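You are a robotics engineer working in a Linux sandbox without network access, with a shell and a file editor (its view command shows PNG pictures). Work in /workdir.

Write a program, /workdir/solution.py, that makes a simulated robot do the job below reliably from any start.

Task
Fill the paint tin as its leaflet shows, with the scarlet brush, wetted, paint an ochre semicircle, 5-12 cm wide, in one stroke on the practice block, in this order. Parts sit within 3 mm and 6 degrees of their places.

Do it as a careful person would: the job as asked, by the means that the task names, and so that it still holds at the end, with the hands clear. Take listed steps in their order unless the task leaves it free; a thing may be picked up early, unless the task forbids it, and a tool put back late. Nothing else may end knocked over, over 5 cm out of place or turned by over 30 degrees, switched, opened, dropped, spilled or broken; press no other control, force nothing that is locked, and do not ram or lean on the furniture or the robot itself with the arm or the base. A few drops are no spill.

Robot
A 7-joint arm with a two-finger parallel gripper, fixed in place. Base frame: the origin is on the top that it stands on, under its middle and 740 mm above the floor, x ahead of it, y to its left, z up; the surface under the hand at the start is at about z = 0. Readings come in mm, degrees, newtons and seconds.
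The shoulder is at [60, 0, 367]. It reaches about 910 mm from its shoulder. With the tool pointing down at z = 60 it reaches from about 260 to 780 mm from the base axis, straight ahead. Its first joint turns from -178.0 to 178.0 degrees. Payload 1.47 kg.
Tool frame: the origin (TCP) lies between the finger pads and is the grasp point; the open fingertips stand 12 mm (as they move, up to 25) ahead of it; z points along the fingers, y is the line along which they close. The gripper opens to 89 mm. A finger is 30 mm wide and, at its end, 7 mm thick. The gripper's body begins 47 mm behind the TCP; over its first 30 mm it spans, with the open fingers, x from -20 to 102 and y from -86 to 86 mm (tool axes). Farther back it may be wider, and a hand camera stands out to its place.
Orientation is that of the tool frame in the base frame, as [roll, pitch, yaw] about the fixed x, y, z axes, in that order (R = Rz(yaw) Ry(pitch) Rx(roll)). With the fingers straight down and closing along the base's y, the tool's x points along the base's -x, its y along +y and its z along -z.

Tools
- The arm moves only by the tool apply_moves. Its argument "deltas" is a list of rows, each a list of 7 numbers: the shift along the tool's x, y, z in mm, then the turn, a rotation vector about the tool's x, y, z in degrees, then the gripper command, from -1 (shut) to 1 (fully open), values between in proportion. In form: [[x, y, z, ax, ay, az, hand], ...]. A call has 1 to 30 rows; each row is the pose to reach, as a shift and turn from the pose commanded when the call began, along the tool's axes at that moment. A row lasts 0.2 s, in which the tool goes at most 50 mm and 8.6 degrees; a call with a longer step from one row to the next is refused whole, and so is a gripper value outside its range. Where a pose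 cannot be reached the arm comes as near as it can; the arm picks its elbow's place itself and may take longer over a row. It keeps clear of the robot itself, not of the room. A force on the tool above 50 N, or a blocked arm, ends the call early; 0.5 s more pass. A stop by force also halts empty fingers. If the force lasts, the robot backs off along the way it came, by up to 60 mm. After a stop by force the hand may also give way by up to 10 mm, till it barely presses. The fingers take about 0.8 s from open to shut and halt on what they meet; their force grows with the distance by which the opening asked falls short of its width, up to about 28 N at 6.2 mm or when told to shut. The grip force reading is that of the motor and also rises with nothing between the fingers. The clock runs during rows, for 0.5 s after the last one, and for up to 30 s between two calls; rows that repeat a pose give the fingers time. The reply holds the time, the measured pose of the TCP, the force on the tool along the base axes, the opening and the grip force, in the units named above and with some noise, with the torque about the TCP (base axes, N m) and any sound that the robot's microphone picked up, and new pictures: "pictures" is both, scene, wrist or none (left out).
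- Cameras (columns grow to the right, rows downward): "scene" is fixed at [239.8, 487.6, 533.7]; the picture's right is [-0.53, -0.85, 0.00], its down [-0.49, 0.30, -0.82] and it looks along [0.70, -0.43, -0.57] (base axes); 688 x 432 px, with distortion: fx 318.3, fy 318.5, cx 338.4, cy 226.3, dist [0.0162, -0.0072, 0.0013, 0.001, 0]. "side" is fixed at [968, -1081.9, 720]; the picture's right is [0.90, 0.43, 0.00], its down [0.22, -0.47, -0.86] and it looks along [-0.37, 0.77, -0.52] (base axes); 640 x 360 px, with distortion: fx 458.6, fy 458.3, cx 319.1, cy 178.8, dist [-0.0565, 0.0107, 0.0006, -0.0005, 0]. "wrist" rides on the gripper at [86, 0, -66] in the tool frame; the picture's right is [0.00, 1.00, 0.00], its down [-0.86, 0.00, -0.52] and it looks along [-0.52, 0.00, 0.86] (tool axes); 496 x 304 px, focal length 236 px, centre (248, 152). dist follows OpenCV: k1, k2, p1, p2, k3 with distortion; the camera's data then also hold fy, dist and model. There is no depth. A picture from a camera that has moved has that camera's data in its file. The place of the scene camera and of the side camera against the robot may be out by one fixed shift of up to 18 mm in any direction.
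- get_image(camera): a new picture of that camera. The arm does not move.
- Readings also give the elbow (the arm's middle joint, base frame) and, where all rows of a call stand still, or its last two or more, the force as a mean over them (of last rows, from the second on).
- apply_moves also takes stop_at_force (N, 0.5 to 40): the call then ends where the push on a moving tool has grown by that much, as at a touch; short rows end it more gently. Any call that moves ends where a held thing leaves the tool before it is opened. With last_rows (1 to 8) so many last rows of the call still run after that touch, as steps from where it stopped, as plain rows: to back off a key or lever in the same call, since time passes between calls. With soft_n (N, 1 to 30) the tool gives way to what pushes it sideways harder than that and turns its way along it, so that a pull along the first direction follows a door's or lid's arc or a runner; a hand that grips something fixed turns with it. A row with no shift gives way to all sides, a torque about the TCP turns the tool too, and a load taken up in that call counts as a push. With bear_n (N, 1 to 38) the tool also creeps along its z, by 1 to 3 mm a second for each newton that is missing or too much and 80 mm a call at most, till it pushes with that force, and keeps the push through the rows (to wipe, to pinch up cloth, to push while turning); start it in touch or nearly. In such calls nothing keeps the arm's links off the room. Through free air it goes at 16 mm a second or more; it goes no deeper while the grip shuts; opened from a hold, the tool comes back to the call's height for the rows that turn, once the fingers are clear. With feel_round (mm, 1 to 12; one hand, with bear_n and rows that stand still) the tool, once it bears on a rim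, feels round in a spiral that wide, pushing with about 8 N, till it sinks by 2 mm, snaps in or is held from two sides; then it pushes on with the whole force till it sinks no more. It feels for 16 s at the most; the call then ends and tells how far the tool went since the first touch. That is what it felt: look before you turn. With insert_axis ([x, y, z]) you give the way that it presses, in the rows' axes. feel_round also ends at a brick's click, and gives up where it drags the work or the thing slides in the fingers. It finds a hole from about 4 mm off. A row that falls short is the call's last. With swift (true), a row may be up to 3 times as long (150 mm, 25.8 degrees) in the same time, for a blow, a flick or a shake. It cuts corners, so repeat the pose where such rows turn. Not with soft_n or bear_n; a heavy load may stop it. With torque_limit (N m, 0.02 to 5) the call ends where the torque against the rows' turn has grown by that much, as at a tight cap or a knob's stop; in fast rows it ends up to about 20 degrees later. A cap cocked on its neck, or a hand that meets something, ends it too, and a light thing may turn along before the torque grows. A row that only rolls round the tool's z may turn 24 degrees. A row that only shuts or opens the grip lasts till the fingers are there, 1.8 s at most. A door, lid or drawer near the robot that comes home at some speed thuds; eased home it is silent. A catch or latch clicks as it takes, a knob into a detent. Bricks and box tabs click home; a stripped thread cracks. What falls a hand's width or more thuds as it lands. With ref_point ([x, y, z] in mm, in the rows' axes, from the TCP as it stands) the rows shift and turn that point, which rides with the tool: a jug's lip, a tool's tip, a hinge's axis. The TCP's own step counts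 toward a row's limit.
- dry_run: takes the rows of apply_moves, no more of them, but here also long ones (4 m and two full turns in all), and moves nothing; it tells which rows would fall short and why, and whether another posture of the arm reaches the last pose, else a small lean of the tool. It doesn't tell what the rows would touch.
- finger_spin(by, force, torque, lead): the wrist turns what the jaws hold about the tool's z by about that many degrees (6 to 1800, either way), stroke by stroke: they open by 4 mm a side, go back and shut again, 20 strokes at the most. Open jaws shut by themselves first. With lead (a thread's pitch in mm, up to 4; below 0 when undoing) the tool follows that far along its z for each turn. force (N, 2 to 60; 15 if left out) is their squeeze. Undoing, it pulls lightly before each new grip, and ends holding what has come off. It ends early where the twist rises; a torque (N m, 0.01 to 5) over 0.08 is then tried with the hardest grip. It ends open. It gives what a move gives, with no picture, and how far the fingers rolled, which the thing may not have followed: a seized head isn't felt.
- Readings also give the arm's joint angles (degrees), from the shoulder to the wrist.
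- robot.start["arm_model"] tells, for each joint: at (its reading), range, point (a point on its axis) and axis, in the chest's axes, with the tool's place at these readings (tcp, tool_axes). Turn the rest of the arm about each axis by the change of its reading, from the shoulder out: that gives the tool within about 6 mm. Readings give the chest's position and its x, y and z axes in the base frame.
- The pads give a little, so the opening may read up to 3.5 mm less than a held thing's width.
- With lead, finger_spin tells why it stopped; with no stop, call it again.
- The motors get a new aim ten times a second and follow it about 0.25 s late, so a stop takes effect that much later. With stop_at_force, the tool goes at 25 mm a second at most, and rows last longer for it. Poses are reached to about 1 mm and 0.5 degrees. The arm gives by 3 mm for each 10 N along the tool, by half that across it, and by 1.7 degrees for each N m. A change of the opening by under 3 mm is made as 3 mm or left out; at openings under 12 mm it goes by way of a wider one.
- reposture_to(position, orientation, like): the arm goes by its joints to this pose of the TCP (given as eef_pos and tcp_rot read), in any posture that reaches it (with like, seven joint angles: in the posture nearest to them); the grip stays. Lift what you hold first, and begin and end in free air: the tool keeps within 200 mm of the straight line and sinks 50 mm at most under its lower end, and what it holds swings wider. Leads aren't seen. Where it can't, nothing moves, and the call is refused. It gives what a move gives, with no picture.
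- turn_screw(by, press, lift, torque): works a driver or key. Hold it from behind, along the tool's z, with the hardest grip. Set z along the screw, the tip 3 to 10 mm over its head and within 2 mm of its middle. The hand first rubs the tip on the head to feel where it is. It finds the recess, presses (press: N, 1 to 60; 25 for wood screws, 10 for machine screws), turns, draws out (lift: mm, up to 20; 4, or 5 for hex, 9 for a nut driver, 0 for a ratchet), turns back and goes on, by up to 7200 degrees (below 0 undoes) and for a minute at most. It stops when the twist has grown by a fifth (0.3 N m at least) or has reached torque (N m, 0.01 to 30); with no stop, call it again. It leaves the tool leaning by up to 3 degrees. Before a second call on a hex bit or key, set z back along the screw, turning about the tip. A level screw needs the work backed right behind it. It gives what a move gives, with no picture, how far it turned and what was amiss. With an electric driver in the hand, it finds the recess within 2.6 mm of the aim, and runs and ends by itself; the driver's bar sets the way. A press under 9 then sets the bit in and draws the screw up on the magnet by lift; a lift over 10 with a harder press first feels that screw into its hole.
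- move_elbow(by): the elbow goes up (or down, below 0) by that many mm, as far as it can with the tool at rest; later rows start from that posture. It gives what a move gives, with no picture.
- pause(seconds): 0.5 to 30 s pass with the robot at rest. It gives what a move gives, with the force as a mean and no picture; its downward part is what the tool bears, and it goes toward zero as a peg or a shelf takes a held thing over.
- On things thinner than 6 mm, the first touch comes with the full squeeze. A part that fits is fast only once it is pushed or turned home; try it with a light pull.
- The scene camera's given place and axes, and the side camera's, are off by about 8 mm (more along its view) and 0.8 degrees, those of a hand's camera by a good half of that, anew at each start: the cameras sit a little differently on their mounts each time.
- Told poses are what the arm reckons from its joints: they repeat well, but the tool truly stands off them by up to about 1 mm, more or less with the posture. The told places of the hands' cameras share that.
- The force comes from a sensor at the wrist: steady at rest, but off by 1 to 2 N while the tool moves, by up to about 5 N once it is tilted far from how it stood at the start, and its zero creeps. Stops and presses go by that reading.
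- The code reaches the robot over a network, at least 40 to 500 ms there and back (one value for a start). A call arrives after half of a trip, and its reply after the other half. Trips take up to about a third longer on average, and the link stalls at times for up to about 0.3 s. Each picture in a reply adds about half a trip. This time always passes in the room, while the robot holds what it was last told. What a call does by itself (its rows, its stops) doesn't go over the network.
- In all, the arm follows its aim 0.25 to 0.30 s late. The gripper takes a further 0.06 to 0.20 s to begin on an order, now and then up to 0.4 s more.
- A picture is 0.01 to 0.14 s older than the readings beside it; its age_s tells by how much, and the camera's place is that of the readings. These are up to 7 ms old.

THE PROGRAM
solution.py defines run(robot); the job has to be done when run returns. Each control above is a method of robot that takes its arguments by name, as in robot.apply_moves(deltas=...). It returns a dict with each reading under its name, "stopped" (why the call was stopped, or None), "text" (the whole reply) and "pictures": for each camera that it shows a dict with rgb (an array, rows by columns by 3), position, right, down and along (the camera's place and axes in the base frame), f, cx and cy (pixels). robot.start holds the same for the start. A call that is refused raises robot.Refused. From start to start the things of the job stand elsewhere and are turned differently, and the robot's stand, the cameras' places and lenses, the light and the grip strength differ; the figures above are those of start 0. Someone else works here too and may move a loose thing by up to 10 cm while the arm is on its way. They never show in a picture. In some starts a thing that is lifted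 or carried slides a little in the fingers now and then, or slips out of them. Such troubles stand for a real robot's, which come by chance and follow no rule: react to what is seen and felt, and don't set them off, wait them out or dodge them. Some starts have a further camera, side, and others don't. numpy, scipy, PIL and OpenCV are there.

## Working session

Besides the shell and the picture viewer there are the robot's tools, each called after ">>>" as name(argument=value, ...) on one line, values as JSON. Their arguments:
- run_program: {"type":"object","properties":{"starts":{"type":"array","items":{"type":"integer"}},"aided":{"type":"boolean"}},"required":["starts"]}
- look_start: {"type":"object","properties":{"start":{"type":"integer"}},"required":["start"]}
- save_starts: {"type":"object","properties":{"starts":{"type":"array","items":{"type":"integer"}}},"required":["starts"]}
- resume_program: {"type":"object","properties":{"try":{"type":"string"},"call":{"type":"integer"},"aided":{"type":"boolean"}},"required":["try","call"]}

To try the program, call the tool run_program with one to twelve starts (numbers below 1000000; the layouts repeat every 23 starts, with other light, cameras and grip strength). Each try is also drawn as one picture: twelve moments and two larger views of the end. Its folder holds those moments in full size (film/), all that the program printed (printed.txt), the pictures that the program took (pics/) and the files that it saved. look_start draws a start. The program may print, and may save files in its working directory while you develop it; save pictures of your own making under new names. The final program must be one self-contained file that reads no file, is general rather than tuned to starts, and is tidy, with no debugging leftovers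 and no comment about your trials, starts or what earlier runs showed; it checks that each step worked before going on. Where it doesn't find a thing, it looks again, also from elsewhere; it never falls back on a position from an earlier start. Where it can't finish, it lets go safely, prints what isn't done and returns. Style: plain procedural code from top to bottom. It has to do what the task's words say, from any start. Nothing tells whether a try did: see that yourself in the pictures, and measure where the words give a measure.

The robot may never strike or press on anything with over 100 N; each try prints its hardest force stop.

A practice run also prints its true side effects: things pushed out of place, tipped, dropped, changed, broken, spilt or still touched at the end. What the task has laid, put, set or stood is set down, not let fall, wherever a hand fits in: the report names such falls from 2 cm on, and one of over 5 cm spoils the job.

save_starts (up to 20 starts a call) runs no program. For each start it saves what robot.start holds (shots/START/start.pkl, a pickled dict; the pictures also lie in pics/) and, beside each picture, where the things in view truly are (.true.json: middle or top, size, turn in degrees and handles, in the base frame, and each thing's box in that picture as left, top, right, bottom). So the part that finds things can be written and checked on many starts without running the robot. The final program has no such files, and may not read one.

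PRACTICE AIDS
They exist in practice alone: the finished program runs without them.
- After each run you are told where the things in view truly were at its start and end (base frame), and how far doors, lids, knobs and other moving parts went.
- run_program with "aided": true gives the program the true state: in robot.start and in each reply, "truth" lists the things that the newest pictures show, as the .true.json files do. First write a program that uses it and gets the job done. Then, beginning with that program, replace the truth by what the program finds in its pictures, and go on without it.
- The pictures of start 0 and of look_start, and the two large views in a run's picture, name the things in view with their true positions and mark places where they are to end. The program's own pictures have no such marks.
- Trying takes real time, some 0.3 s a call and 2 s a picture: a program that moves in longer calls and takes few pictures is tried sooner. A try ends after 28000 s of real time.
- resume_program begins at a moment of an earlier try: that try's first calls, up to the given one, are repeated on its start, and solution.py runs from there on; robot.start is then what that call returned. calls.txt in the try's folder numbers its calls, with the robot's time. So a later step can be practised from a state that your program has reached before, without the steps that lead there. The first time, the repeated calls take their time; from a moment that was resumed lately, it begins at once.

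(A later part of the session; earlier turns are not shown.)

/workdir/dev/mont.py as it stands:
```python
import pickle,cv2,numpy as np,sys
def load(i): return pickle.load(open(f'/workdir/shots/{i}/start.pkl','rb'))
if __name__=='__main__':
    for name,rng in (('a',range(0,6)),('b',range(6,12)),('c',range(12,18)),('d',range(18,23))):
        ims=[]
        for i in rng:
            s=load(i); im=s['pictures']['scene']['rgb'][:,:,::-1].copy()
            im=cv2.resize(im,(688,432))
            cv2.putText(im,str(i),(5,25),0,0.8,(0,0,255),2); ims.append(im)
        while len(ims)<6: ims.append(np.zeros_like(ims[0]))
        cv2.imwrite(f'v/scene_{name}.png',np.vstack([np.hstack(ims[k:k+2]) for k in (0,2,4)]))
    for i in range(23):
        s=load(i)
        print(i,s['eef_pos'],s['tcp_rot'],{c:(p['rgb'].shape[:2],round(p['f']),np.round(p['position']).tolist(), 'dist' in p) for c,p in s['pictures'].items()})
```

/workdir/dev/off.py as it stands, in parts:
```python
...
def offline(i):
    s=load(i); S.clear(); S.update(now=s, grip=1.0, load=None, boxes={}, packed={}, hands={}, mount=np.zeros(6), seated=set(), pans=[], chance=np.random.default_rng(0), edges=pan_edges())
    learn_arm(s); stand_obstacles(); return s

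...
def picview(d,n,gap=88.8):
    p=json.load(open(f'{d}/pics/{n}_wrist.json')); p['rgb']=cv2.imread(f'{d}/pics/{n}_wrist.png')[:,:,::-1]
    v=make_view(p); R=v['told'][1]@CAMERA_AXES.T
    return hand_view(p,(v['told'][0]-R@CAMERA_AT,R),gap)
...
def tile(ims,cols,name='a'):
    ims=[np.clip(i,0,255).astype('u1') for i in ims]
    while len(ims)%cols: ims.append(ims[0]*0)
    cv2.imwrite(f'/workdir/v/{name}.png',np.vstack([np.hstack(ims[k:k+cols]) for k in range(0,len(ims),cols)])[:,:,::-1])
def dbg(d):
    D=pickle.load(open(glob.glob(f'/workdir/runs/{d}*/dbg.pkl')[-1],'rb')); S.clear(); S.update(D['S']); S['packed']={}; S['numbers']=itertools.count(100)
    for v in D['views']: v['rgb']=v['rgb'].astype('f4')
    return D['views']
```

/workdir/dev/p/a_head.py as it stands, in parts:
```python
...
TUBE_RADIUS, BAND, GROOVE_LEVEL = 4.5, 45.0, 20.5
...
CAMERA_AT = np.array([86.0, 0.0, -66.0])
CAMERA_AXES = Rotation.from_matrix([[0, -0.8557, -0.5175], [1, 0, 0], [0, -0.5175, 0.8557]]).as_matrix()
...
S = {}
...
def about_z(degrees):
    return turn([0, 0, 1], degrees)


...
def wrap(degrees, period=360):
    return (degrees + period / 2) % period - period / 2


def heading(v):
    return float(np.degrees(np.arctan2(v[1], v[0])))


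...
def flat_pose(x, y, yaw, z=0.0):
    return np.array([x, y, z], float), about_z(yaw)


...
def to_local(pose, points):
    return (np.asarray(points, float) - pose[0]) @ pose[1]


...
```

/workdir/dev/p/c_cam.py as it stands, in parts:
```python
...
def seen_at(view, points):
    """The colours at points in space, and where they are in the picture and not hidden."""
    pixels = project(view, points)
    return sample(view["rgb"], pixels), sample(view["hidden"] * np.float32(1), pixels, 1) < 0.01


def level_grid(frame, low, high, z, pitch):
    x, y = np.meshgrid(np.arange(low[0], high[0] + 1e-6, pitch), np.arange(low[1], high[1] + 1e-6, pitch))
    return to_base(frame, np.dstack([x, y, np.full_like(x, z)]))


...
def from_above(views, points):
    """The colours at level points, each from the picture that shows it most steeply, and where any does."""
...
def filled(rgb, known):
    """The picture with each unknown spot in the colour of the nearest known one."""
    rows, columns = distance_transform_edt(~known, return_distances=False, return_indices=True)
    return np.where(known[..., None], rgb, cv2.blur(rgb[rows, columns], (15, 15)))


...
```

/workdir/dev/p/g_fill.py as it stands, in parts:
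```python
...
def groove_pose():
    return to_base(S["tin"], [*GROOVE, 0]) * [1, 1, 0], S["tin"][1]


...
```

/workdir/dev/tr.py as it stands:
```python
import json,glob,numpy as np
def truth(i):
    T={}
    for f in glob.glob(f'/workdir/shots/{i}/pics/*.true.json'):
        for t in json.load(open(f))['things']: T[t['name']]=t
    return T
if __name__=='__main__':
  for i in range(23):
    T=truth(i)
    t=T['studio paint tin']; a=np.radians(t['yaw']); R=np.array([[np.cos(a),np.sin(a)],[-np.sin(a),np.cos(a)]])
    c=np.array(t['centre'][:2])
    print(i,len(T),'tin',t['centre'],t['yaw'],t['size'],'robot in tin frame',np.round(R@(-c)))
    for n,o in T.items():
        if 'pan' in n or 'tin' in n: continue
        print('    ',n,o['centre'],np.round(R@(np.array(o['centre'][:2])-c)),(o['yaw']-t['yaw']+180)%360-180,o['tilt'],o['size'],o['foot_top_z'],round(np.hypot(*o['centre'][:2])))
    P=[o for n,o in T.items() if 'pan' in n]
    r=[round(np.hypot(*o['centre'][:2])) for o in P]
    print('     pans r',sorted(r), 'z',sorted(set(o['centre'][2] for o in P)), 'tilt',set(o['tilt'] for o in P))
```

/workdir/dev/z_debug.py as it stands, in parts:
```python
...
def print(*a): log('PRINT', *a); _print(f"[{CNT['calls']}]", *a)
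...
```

View /workdir/v/a.png

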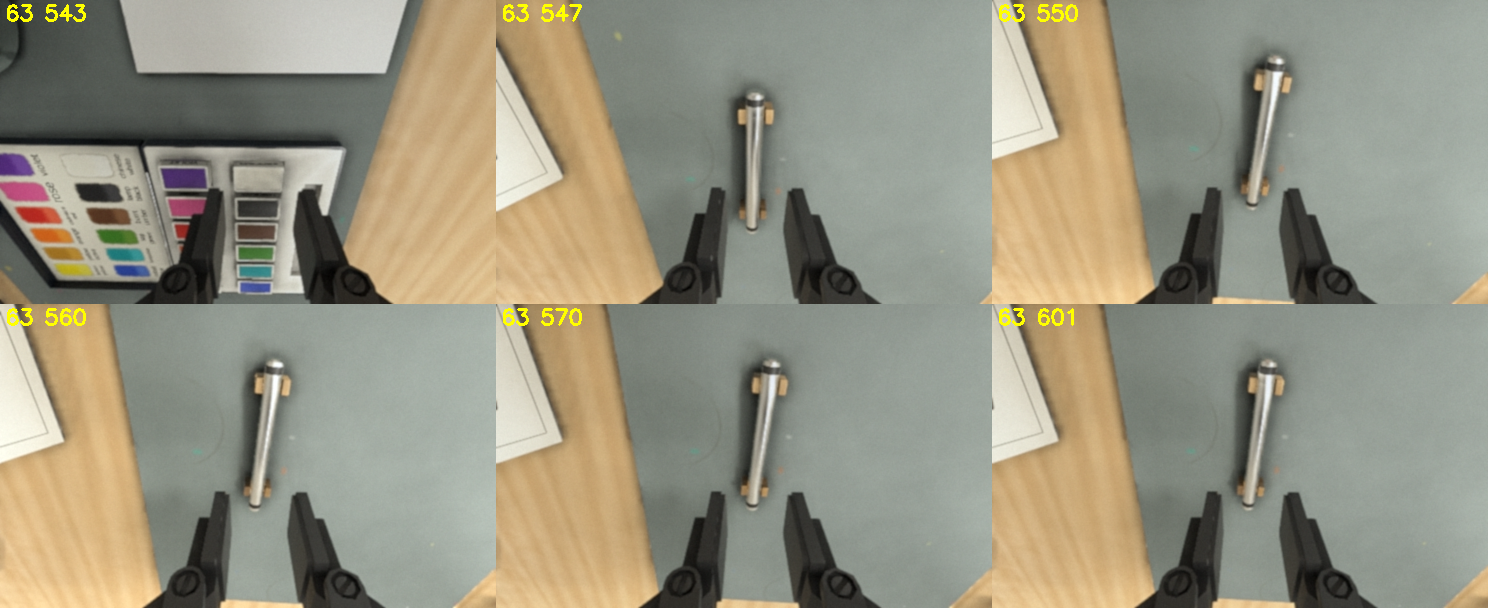

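View /workdir/v/b.png

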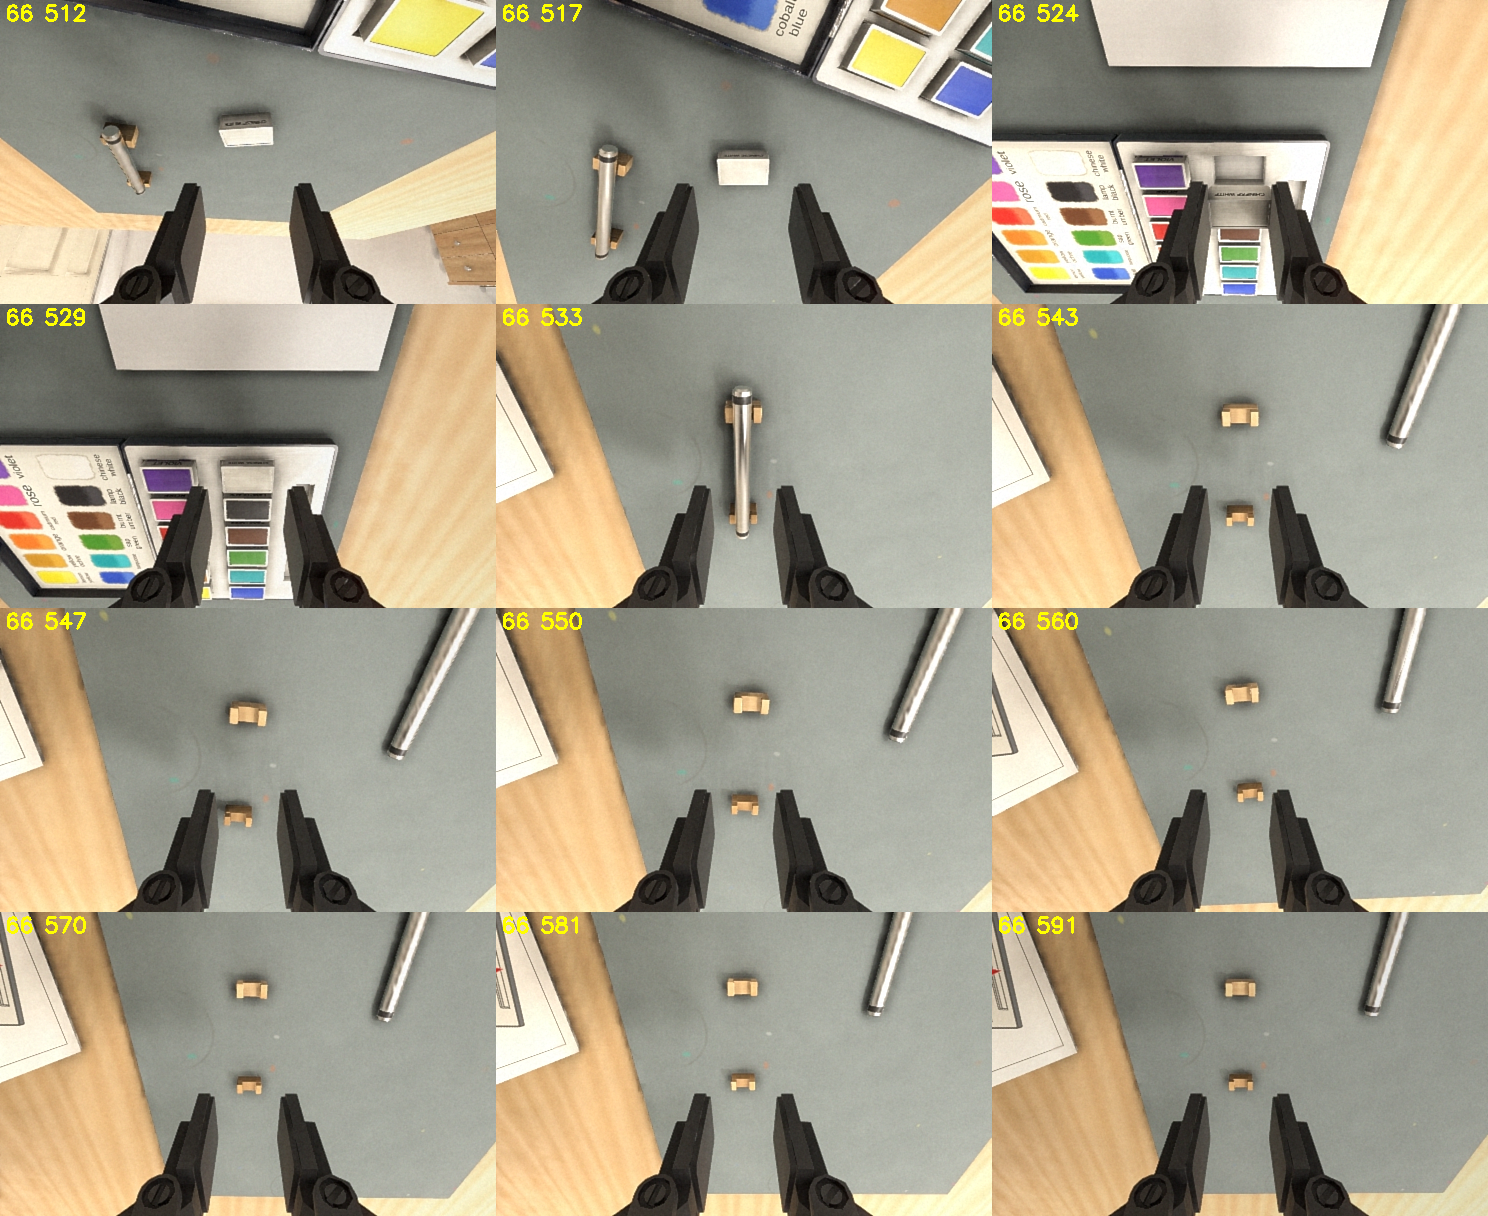

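```bash
cd /workdir; grep -h " tube v" runs/0[34]*/log.txt | cut -c1-170 | head -90; ls runs/*/dbg.pkl | wc -l
```

```text
[440 t939] tube v100 (array([-199.6,  150.9,   -0.1]), -45.1, np.float64(24.8)) | travel brush t d[-1.1  0.4 24. ] tilt 9 yaw -45.0
[453 t963] tube v102 (array([  0.4, -46.1,  -0.3]), -45.6, np.float64(21.0)) | travel brush t d[-1.8  1.4 21. ] tilt 10 yaw -45.0
[451 t1021] tube v104 (array([-199.5,  150. ,    0.9]), -0.1, np.float64(23.9)) | travel brush t d[-1.7  0.5 24. ] tilt 9 yaw 0.0
[464 t1047] tube v106 (array([ -0. , -45.3,   0.7]), -0.1, np.float64(20.0)) | travel brush t d[-1.1  0.5 20. ] tilt 27 yaw 0.0
[434 t877] tube v102 (array([-199.6,  150.6,   -0.1]), -89.8, np.float64(25.6)) | travel brush t d[-0.5 -1.  24. ] tilt 9 yaw -90.0
[447 t900] tube v104 (array([ -0.1, -46.3,  -0.3]), -90.1, np.float64(21.2)) | travel brush t d[-0.1 -0.2 21. ] tilt 9 yaw -90.0
[470 t830] tube v102 (array([-200.6,  150.7,   -0.7]), -90.0, np.float64(25.5)) | travel brush t d[ 0.2 -0.6 24. ] tilt 9 yaw -90.0
[483 t850] tube v104 (array([  0.7, -45.4,  -0.9]), -89.8, np.float64(21.4)) | travel brush t d[-0.3  0.4 20. ] tilt 25 yaw -90.0
[364 t756] tube v82 (array([-199.7,  150.7,   -0.4]), -134.1, np.float64(25.2)) | travel brush t d[ 0.  -0.5 24. ] tilt 9 yaw -134.0
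[377 t781] tube v84 (array([  0.7, -46.4,  -0.5]), -133.9, np.float64(21.2)) | travel brush t d[-0.2 -0.4 20. ] tilt 9 yaw -134.0
[434 t764] tube v101 (array([-200.4,  151.6,   -0.7]), -90.0, np.float64(25.1)) | travel brush t d[ 1.7  0.3 24. ] tilt 9 yaw -90.0
[447 t785] tube v103 (array([  0.2, -46.7,  -0.8]), -90.2, np.float64(21.3)) | travel brush t d[ 1.4  1.  20. ] tilt 9 yaw -90.0
[401 t748] tube v93 (array([-198.6,  152. ,    0.4]), 0.1, np.float64(23.9)) | travel brush t d[ 0.7  2.  24. ] tilt 9 yaw 0.0
[414 t770] tube v95 (array([  0.7, -45.8,   0.9]), 0.1, np.float64(20.0)) | travel brush t d[ 1.   1.2 20. ] tilt 27 yaw 0.0
[426 t924] tube v102 (array([-199.7,  151.4,    0.6]), -0.1, np.float64(24.2)) | travel brush t d[ 0.5 -0.2 24. ] tilt 9 yaw 0.0
[439 t950] tube v104 (array([ -0. , -45.5,   0.6]), 0.1, np.float64(20.0)) | travel brush t d[ 0.5 -0.  20. ] tilt 44 yaw 0.0
[398 t712] tube v90 (array([-199.4,  150.7,   -0.4]), -135.9, np.float64(25.2)) | travel brush t d[-1.6  0.9 24. ] tilt 9 yaw -136.0
[411 t733] tube v92 (array([  0.2, -46.4,  -0.3]), -136.3, np.float64(21.0)) | travel brush t d[-0.9  0.5 20. ] tilt 9 yaw -136.0
[359 t621] tube v82 (array([-200.5,  149.4,   -0.6]), -90.1, np.float64(25.0)) | travel brush t d[-1.5 -0.1 24. ] tilt 9 yaw -90.0
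[372 t642] tube v84 (array([ -0.3, -46. ,  -0.5]), -90.4, np.float64(21.1)) | travel brush t d[-1.4 -0.3 20. ] tilt 9 yaw -90.0
[397 t686] tube v88 (array([-199.8,  150.3,   -0.9]), -135.2, np.float64(25.0)) | travel brush t d[ 0.4 -0.7 24. ] tilt 9 yaw -135.0
[410 t706] tube v90 (array([ -1.1, -46.4,  -0.5]), -135.2, np.float64(21.2)) | travel brush t d[ 1.  -0.5 20. ] tilt 9 yaw -135.0
[424 t844] tube v102 (array([-199. ,  152.3,    0.2]), -44.9, np.float64(24.5)) | travel brush t d[ 0.1  0.5 24. ] tilt 9 yaw -45.0
[437 t869] tube v104 (array([  1.1, -46.4,   0. ]), -45.0, np.float64(20.5)) | travel brush t d[-0.   0.4 20. ] tilt 9 yaw -45.0
[419 t740] tube v93 (array([-198.7,  150.9,   -0.1]), -90.0, np.float64(24.8)) | travel brush t d[ 0.1 -0.5 24. ] tilt 9 yaw -90.0
[432 t760] tube v95 (array([  0.5, -46.2,  -0.2]), -90.0, np.float64(20.8)) | travel brush t d[-0.1 -0.6 20. ] tilt 9 yaw -90.0
[478 t911] tube v99 (array([-201.7,  149.4,   -1.2]), -136.2, np.float64(25.9)) | travel brush t d[-0.8 -0.2 24. ] tilt 9 yaw -136.0
[491 t933] tube v101 (array([ -0.7, -45.7,  -1.2]), -136.4, np.float64(21.9)) | travel brush t d[-1.5 -0.2 20. ] tilt 9 yaw -137.0
[517 t945] tube v109 (array([-199.4,  150.5,   -0. ]), -90.0, np.float64(24.4)) | travel brush t d[-0.1  0.4 24. ] tilt 9 yaw -90.0
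[530 t966] tube v111 (array([ -0.2, -45.8,  -0. ]), -90.2, np.float64(20.7)) | travel brush t d[-0.1 -0.1 21. ] tilt 27 yaw -90.0
[350 t620] tube v84 (array([-199.4,  150.8,   -0.1]), -45.0, np.float64(24.8)) | travel brush t d[-1.6  0.4 24. ] tilt 9 yaw -45.0
[363 t642] tube v86 (array([  0.3, -45.7,   0.1]), -44.8, np.float64(20.6)) | travel brush t d[-1.5  0.5 20. ] tilt 9 yaw -45.0
[393 t785] tube v96 (array([-199.6,  150.9,    0.2]), -92.2, np.float64(24.1)) | travel brush t d[-0.2 -1.4 24. ] tilt 9 yaw -92.0
[406 t808] tube v98 (array([  0.9, -46.7,   0.3]), -92.4, np.float64(20.2)) | travel brush t d[-0.4 -0.6 21. ] tilt 5 yaw -92.0
[555 t1017] tube v130 (array([-199.2,  151.1,    0.8]), 0.1, np.float64(23.7)) | travel brush t d[ 1.6 -0.4 24. ] tilt 9 yaw 0.0
[568 t1037] tube v132 (array([  0. , -45.6,   1.1]), -0.3, np.float64(19.7)) | travel brush t d[ 1.4 -0.  20. ] tilt 9 yaw 0.0
[430 t910] tube v103 (array([-199.4,  151. ,    0.4]), -0.1, np.float64(24.3)) | travel brush t d[ 0.4 -0.5 24. ] tilt 9 yaw 0.0
[443 t935] tube v105 (array([ -0.5, -45.6,   0.3]), -0.4, np.float64(20.4)) | travel brush t d[ 1.   0.2 21. ] tilt 24 yaw 0.0
[479 t877] tube v109 (array([-200.8,  151.2,    0.1]), -135.0, np.float64(23.6)) | travel brush t d[ 1.  -0.5 24. ] tilt 9 yaw -135.0
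[492 t899] tube v111 (array([  0.1, -45.7,   0.4]), -135.1, np.float64(20.0)) | travel brush t d[ 1.9 -0.3 20. ] tilt 27 yaw -135.0
[407 t769] tube v96 (array([-199.7,  150.7,   -0.3]), -90.0, np.float64(24.7)) | travel brush t d[-1.1 -1.  24. ] tilt 9 yaw -90.0
[420 t791] tube v98 (array([  0.3, -46.1,  -0.4]), -90.0, np.float64(20.9)) | travel brush t d[-0.8 -0.9 20. ] tilt 9 yaw -90.0
[421 t800] tube v92 (array([-200.4,  151.3,   -1.1]), -90.8, np.float64(24.9)) | travel brush t d[ 0.7  0.1 24. ] tilt 9 yaw -91.0
[424 t803] tube v93 (array([-200.5,  151.5,   -1.1]), -90.7, np.float64(24.9)) | travel brush t d[ 0.4 -0.1 24. ] tilt 9 yaw -91.0
[437 t826] tube v95 (array([ -0.2, -46.8,  -0.4]), -90.8, np.float64(21.4)) | travel brush t d[ 0.1 -0.1 21. ] tilt 14 yaw -91.0
[435 t848] tube v97 (array([-200.8,  150. ,   -0.2]), -89.4, np.float64(24.8)) | travel brush t d[-0.8  0.2 24. ] tilt 9 yaw -89.0
[448 t871] tube v99 (array([  0.3, -45.7,  -0. ]), -89.2, np.float64(20.8)) | travel brush t d[-0.6  0.1 20. ] tilt 9 yaw -89.0
[415 t792] tube v93 (array([-199.4,  149.7,    0.3]), -0.1, np.float64(23.9)) | travel brush t d[-0.5 -1.  24. ] tilt 9 yaw 0.0
[428 t814] tube v95 (array([ -0.4, -45.5,   0.3]), -0.5, np.float64(20.1)) | travel brush t d[-0.9  0.  21. ] tilt 17 yaw 0.0
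[388 t712] tube v89 (array([-200.4,  150.9,    0.7]), -134.1, np.float64(23.9)) | travel brush t d[ 1.7  0.2 24. ] tilt 9 yaw -134.0
[401 t735] tube v91 (array([ -0. , -46.8,   0.7]), -134.1, np.float64(20.3)) | travel brush t d[ 1.9  0.3 21. ] tilt 13 yaw -134.0
72
```

```bash
cd /workdir; cat > dev/t51.py <<'E'
exec(open('dev/off.py').read())
import re,os
out=[]
for f in sorted(glob.glob('runs/0[234]*/dbg.pkl')):
    d=os.path.dirname(f)
    if not os.path.exists(d+'/log.txt'): continue
    ns=[int(m) for m in re.findall(r'\] tube v(\d+)',open(d+'/log.txt').read())]
    if not ns: continue
    D=pickle.load(open(f,'rb'))
    for n in ns[:3]:
        v=D['views'][n]; t=[t for k,t in v['truth'].items() if k.startswith('travel')]
        if not t: continue
        out.append((d[5:],n,{k:v[k] for k in ('rgb','pose','told','focal','centre','hidden','tin')},t[0],D['S']['mat'],D['S']['white']))
    # a few pictures of the tin without the tube in it
    for n in (ns[0]-1,ns[0]+1):
        v=D['views'][n]; out.append((d[5:],n,{k:v[k] for k in ('rgb','pose','told','focal','centre','hidden','tin')},None,D['S']['mat'],D['S']['white']))
pickle.dump(out,open('dev/tubes.pkl','wb')); print(len(out), sum(o[3] is not None for o in out))
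E
python3 dev/t51.py
cat > dev/t52.py <<'E'
exec(open('dev/off.py').read())
T=pickle.load(open('dev/tubes.pkl','rb')); ims=[]
for d,n,v,t,mat,w in T:
    if t is None: continue
    v['rgb']=v['rgb'].astype('f4'); c=np.array(t['centre']); p=flat_pose(c[0],c[1],t['yaw'])
    if (v['pose'][0]-c)@p[1][:,0]<0: p=flat_pose(c[0],c[1],t['yaw']+180)
    im=seen_at(v,level_grid(p,(-62,-14),(62,14),c[2]+4.5,1/3))[0].copy(); ims.append(im)
tile(ims[-56:],4)
E
python3 dev/t52.py
```

```text
118 60
```

View /workdir/v/a.png

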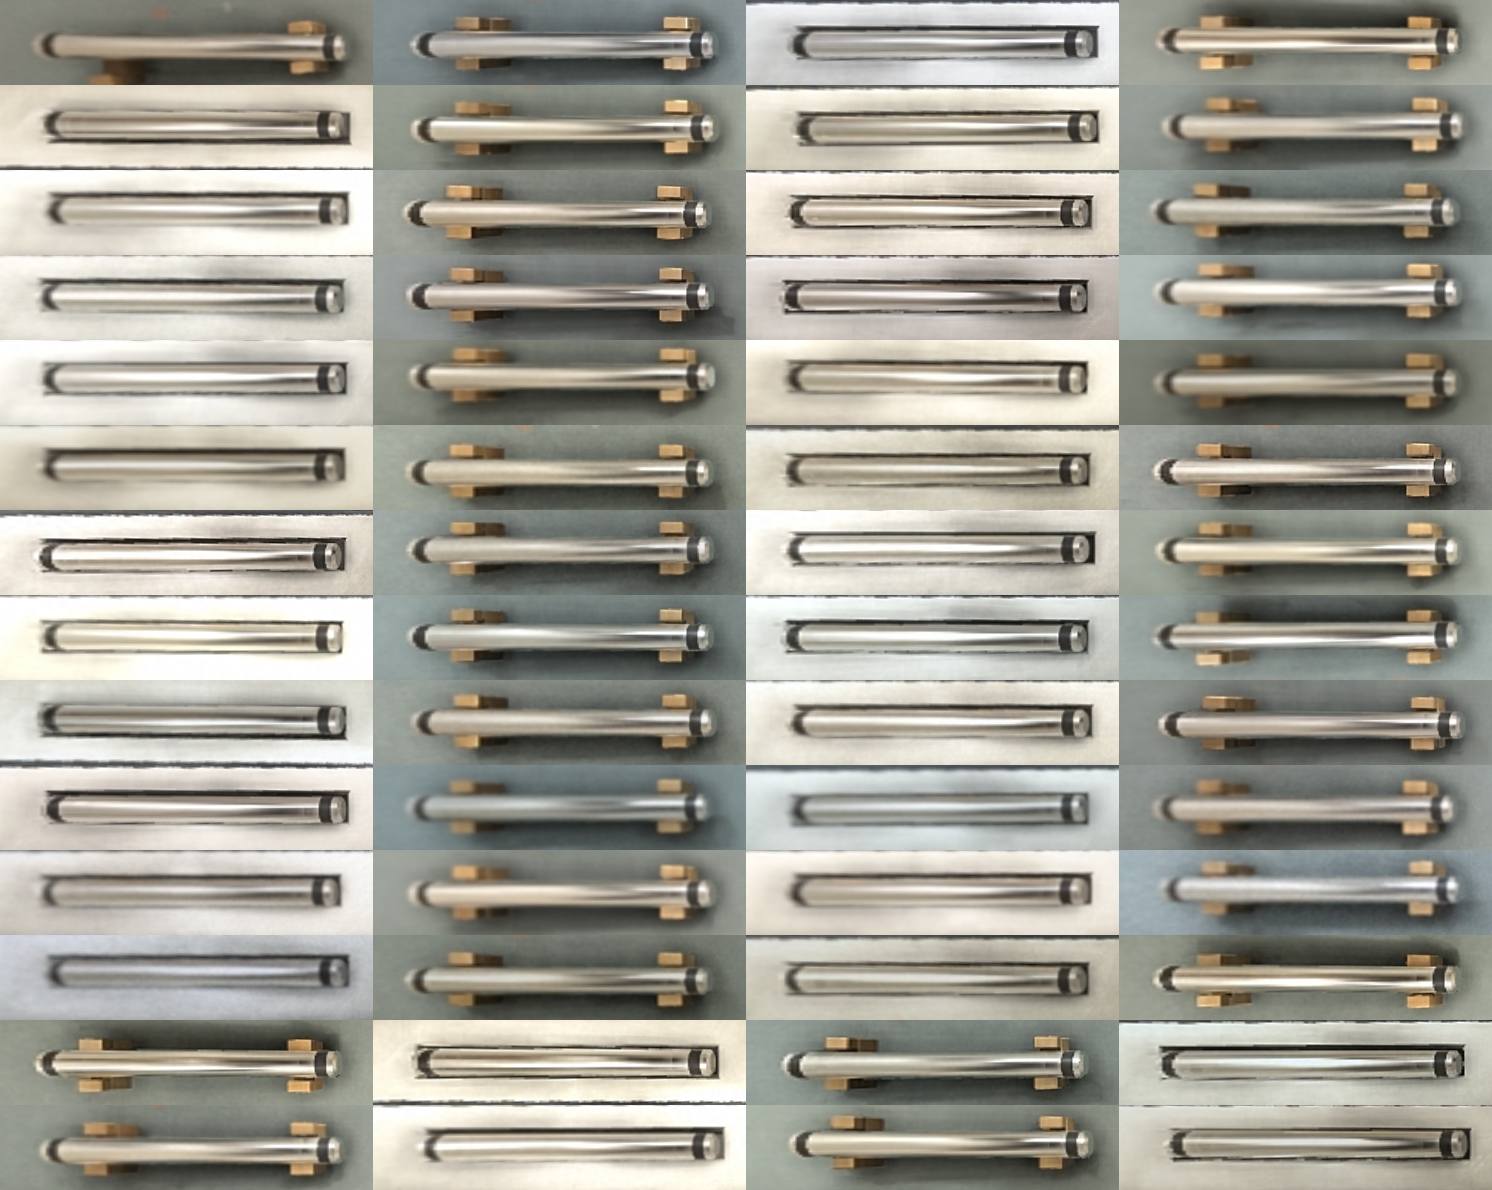

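```bash
cd /workdir; cat dev/z_r2.py; cat dev/build.sh dev/ed.py; ls runs | tail -30; grep -n -E "tube|took|touch" runs/041_start38/log.txt | tail -12 | cut -c1-150
```

```text
def run(robot):
    D = pickle.load(open('/workdir/runs/040_start38/dbg.pkl', 'rb')); S.clear(); S.update(D['S'])
    S.update({'robot': robot, 'now': robot.start, 'packed': {}, 'numbers': itertools.count(100), 'grip': -1.0, 'held': 'pan', 'width': 30, 'way out': None, 'load': np.zeros((1, 4)), 'survey': [], 'laying tilt': 0})
    del D; drop_box('tin'); set_tin(S['tin'])
    try:
        recover()
        print(keep_trying(fill_well, 6, 7))
    except Exception: _print(traceback.format_exc()[-900:])
    open('log.txt', 'w').write('\n'.join(LOG) + '\n')
    pickle.dump({'views': VIEWS, 'S': {k: v for k, v in S.items() if k not in ('robot', 'now', 'survey', 'numbers', 'packed')}}, open('dbg.pkl', 'wb'))
#!/bin/bash
cd /workdir; cat dev/p/[a-y]_*.py "$@" > solution.py; python3 -m py_compile solution.py; wc -l solution.py
def edit(p,*pairs):
    p='/workdir/dev/'+(p if p.startswith('z_') else 'p/'+p); s=open(p).read()
    for a,b in pairs:
        if isinstance(a,tuple):
            i=s.index(a[0]); j=s.index(a[1],i+1); s=s[:i]+b+s[j:]
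        else:
            assert a in s,(p,a); s=s.replace(a,b)
    open(p,'w').write(s)
040_start41
040_start43
040_start44
041_start27
041_start38
042_start38
043_start46
043_start47
043_start48
043_start49
043_start50
043_start51
043_start52
043_start53
043_start54
043_start55
044_start47
044_start52
045_start56
045_start57
045_start58
045_start59
045_start60
045_start61
045_start62
045_start63
045_start64
045_start65
045_start66
045_start67
159:[396 t779] touch -0.3 [-0.3, -1.3, -0.1] 30.0
164:[406 t796] took 30.0 27.7
167:[410 t808] touch 2.3 [-0.7, -1.2, 0.2] 30.0
172:[422 t826] took 30.0 27.9
175:[428 t838] touch 0.2 [-1.0, -1.2, -0.2] 30.0
178:[435 t848] tube v97 (array([-200.8,  150. ,   -0.2]), -89.4, np.float64(24.8)) | travel brush t d[-0.8  0.2 24. ] tilt 9 yaw -89.0
180:[439 t855] took 8.9 27.9
183:[444 t866] touch -1.4 [-0.3, -1.1, 0.2] 8.9
185:[448 t871] tube v99 (array([  0.3, -45.7,  -0. ]), -89.2, np.float64(20.8)) | travel brush t d[-0.6  0.1 20. ] tilt 9 yaw -89.0
191:[466 t911] took 9.6 28.1
202:[485 t954] touch 3.24 [-0.5, -1.5, -0.1] 9.6
212:[499 t999] touch -1.33 [-0.2, -1.6, -0.4] 9.6
```

```bash
cd /workdir; cp dev/p/g_fill.py dev/g_fill_v2.txt; cat > dev/new_tube.py <<'E'
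def band_darkness(inner, band, outer):
    return np.minimum((inner + outer) / 2 - band, 3 * (outer - band))


def tube_likeness(pale, pitch):
    """For each spot of a picture from above: how clearly a pale bar with a dark band at each end lies along it."""
    def mean_over(length, width):
        means = cv2.blur(pale, (int(length / pitch) | 1, int(width / pitch) | 1))
        return lambda x, y: np.roll(means, (-round(y / pitch), -round(x / pitch)), (0, 1))

    body, edge, band = mean_over(26, 4), mean_over(26, 1), mean_over(2, 5)
    beside = sum(np.min([edge(0, side * y) for y in (4, 5, 7)], axis=0) for side in (-1, 1)) / 2
    ridge = body(0, 0) - beside
    signs = [np.min([np.roll(ridge, round(x / pitch), 1) for x in (-26, 0, 26)], axis=0)]
    for side in (-1, 1):
        dark = band_darkness(band(side * (BAND - 3), 0), band(side * BAND, 0), band(side * (BAND + 3), 0))
        signs.append(cv2.dilate(dark, np.ones((1, int(9 / pitch)), np.uint8)))
    return np.cbrt(np.prod(np.maximum(signs, 0), axis=0))


def tube_guesses(views, frame, level, reach, pitch, yaws):
    """For each turn from a frame, the place within reach that looks most like the tube: (score, pose), best first."""
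    rgb, known = from_above(views, level_grid(frame, (-reach - 60,) * 2, (reach + 60,) * 2, level + TUBE_RADIUS, pitch))
    pale, rim, found = filled(rgb, known).min(axis=2), int(60 / pitch), []
    for yaw in yaws:
        turned = cv2.warpAffine(pale, cv2.getRotationMatrix2D((len(pale) // 2,) * 2, yaw, 1), pale.shape)
        _, score, _, spot = cv2.minMaxLoc(tube_likeness(turned, pitch)[rim:-rim, rim:-rim])
        R = frame[1] @ about_z(yaw)
        found.append((score, (frame[0] * [1, 1, 0] + R @ [*(np.array(spot) * pitch - reach), 0], R)))
    return sorted(found, key=lambda guess: -guess[0])


def measure_tube(view, guess, level):
    """The tube's pose and the height of its middle, from the dark bands at its ends; None if it doesn't show."""
    score, axis = tube_guesses([view], guess, level, 12, 0.5, range(-10, 11))[0]
    DBG['score'] = score
    bands = []
    for side in (-1, 1):
        patch = level_grid(axis, (side * BAND - 14, -5), (side * BAND + 14, 5), level + TUBE_RADIUS, 0.25)[:, ::side]
        rgb, visible = seen_at(view, patch)
        shade = cv2.blur(rgb.mean(axis=2), (7, 25))
        dip = band_darkness(shade[:, :-24], shade[:, 12:-12], shade[:, 24:]) * visible[:, 12:-12]
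        if min(score, dip.max()) < 18:
            return None
        innermost = np.argmax(dip.max(axis=0) > max(18, 0.5 * dip.max()) - 0.1)
        dip[:, innermost + 16:] = 0
        weight = np.maximum(dip - 0.75 * dip.max(), 0)[..., None]
        bands.append((patch[:, 12:-12] * weight).sum(axis=(0, 1)) / weight.sum())
    eye, run = view["pose"][0], bands[1] - bands[0]
    middle = eye + (np.mean(bands, axis=0) - eye) * 2 * BAND / np.linalg.norm(run)
    return flat_pose(*middle[:2], heading(run)), middle[2] - TUBE_RADIUS
E
cat > dev/t53.py <<'E'
exec(open('dev/off.py').read()); old=measure_tube; DBG={}
exec(open('dev/new_tube.py').read())
offline(0)
T=pickle.load(open('dev/tubes.pkl','rb')); rng=np.random.default_rng(1); t0=time.time(); neg=[]; pos=[]
for d,n,v,t,mat,w in T:
    v['rgb']=v['rgb'].astype('f4'); S['tin']=v['tin']
    if t is None:
        r=measure_tube(v,groove_pose(),GROOVE_LEVEL); neg.append((round(DBG['score']),r is not None)); continue
    c=np.array(t['centre']); o=old(v,flat_pose(c[0],c[1],t['yaw']),c[2]); errs=[]
    for k in range(3):
        p=flat_pose(*(c[:2]+rng.uniform(-6,6,2)),t['yaw']+rng.uniform(-6,6)); r=measure_tube(v,p,c[2]+rng.uniform(-4,4))
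        errs.append(None if r is None else np.r_[to_local(o[0],r[0][0])[:2],wrap(heading(r[0][1][:,0])-heading(o[0][1][:,0])),r[1]-o[1]])
    pos.append(round(DBG['score']))
    if any(e is None or np.abs(e).max()>0.7 for e in errs): print(d,n,c[2],round(DBG['score']),errs)
print(sorted(pos)); print(sorted(neg)[::-1][:15]); print(time.time()-t0)
S.update(mount=np.zeros(6),load=None)
for d,ns,c in (('runs/045_start63',['547','550','560','601'],None),('runs/045_start66',['533','543','547','550','560','570','591'],None)):
    v0=picview(d,ns[0],30); R=v0['told'][1]@CAMERA_AXES.T; p=v0['told'][0]-R@CAMERA_AT; g=flat_pose(p[0],p[1],heading(R[:,0]))
    for n in ns:
        v=picview(d,n,30); r=measure_tube(v,g,24); print(d,n,round(DBG['score']),r and (to_local(g,r[0][0]),round(wrap(heading(r[0][1][:,0])-heading(g[1][:,0])),1),round(r[1],1)))
E
python3 dev/t53.py
```

```text
028_start22 130 24.0 87 [array([0.09, 0.37, 0.46, 0.05]), array([0.13, 0.57, 0.7 , 0.09]), array([0.07, 0.38, 0.46, 0.06])]
031_start26 104 21.0 80 [array([0.09, 0.24, 0.24, 0.07]), array([ 0.04, -0.04, -0.29, -0.01]), array([0.18, 0.71, 0.85, 0.15])]
031_start39 103 20.0 84 [array([0.02, 0.04, 0.07, 0.02]), array([0.08, 0.41, 0.49, 0.08]), array([ 0.11, -0.64, -0.77,  0.1 ])]
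039_start33 101 20.0 75 [array([ 0.03,  0.56,  0.3 , -0.12]), array([ 0.05,  0.36,  0.73, -0.15]), array([ 0.04,  0.45,  0.88, -0.11])]
040_start43 111 20.0 62 [array([0.05, 0.43, 0.4 , 0.04]), array([ 0.01,  0.46, -0.09, -0.05]), array([ 0.04,  0.75,  0.2 , -0.02])]
041_start27 95 21.0 80 [array([-0.  , -0.06,  0.07,  0.  ]), array([-0.09, -0.73,  0.89,  0.09]), array([-0.04,  0.21, -0.24,  0.03])]
044_start52 91 21.0 64 [array([ 0.09, -0.88, -1.06,  0.1 ]), array([ 0.07, -0.65, -0.73,  0.07]), array([ 0.01,  0.03,  0.03, -0.01])]
[61, 62, 64, 67, 67, 70, 71, 71, 72, 73, 74, 75, 75, 75, 76, 76, 77, 77, 78, 78, 80, 80, 80, 82, 82, 82, 82, 84, 84, 84, 84, 85, 85, 86, 86, 86, 86, 86, 87, 87, 87, 88, 88, 89, 89, 89, 90, 90, 90, 91, 92, 92, 92, 92, 93, 93, 93, 94, 95, 102]
[(29, True), (27, False), (27, False), (26, False), (26, False), (26, False), (24, True), (23, True), (23, False), (23, False), (23, False), (21, False), (21, False), (20, True), (19, True)]
17.701099634170532
runs/045_start63 547 76 (array([ 1.57, -5.42,  0.  ]), 0.1, np.float64(24.4))
runs/045_start63 550 70 (array([ 2.37, -5.35,  0.  ]), -0.1, np.float64(24.6))
runs/045_start63 560 93 (array([ 2.26, -5.63,  0.  ]), 0.1, np.float64(24.5))
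runs/045_start63 601 84 (array([ 2.45, -5.96,  0.  ]), -0.0, np.float64(24.4))
runs/045_start66 533 92 (array([6.59, 1.35, 0.  ]), 0.1, np.float64(29.8))
runs/045_start66 543 11 None
runs/045_start66 547 8 None
runs/045_start66 550 9 None
runs/045_start66 560 6 None
runs/045_start66 570 9 None
runs/045_start66 591 7 None
```

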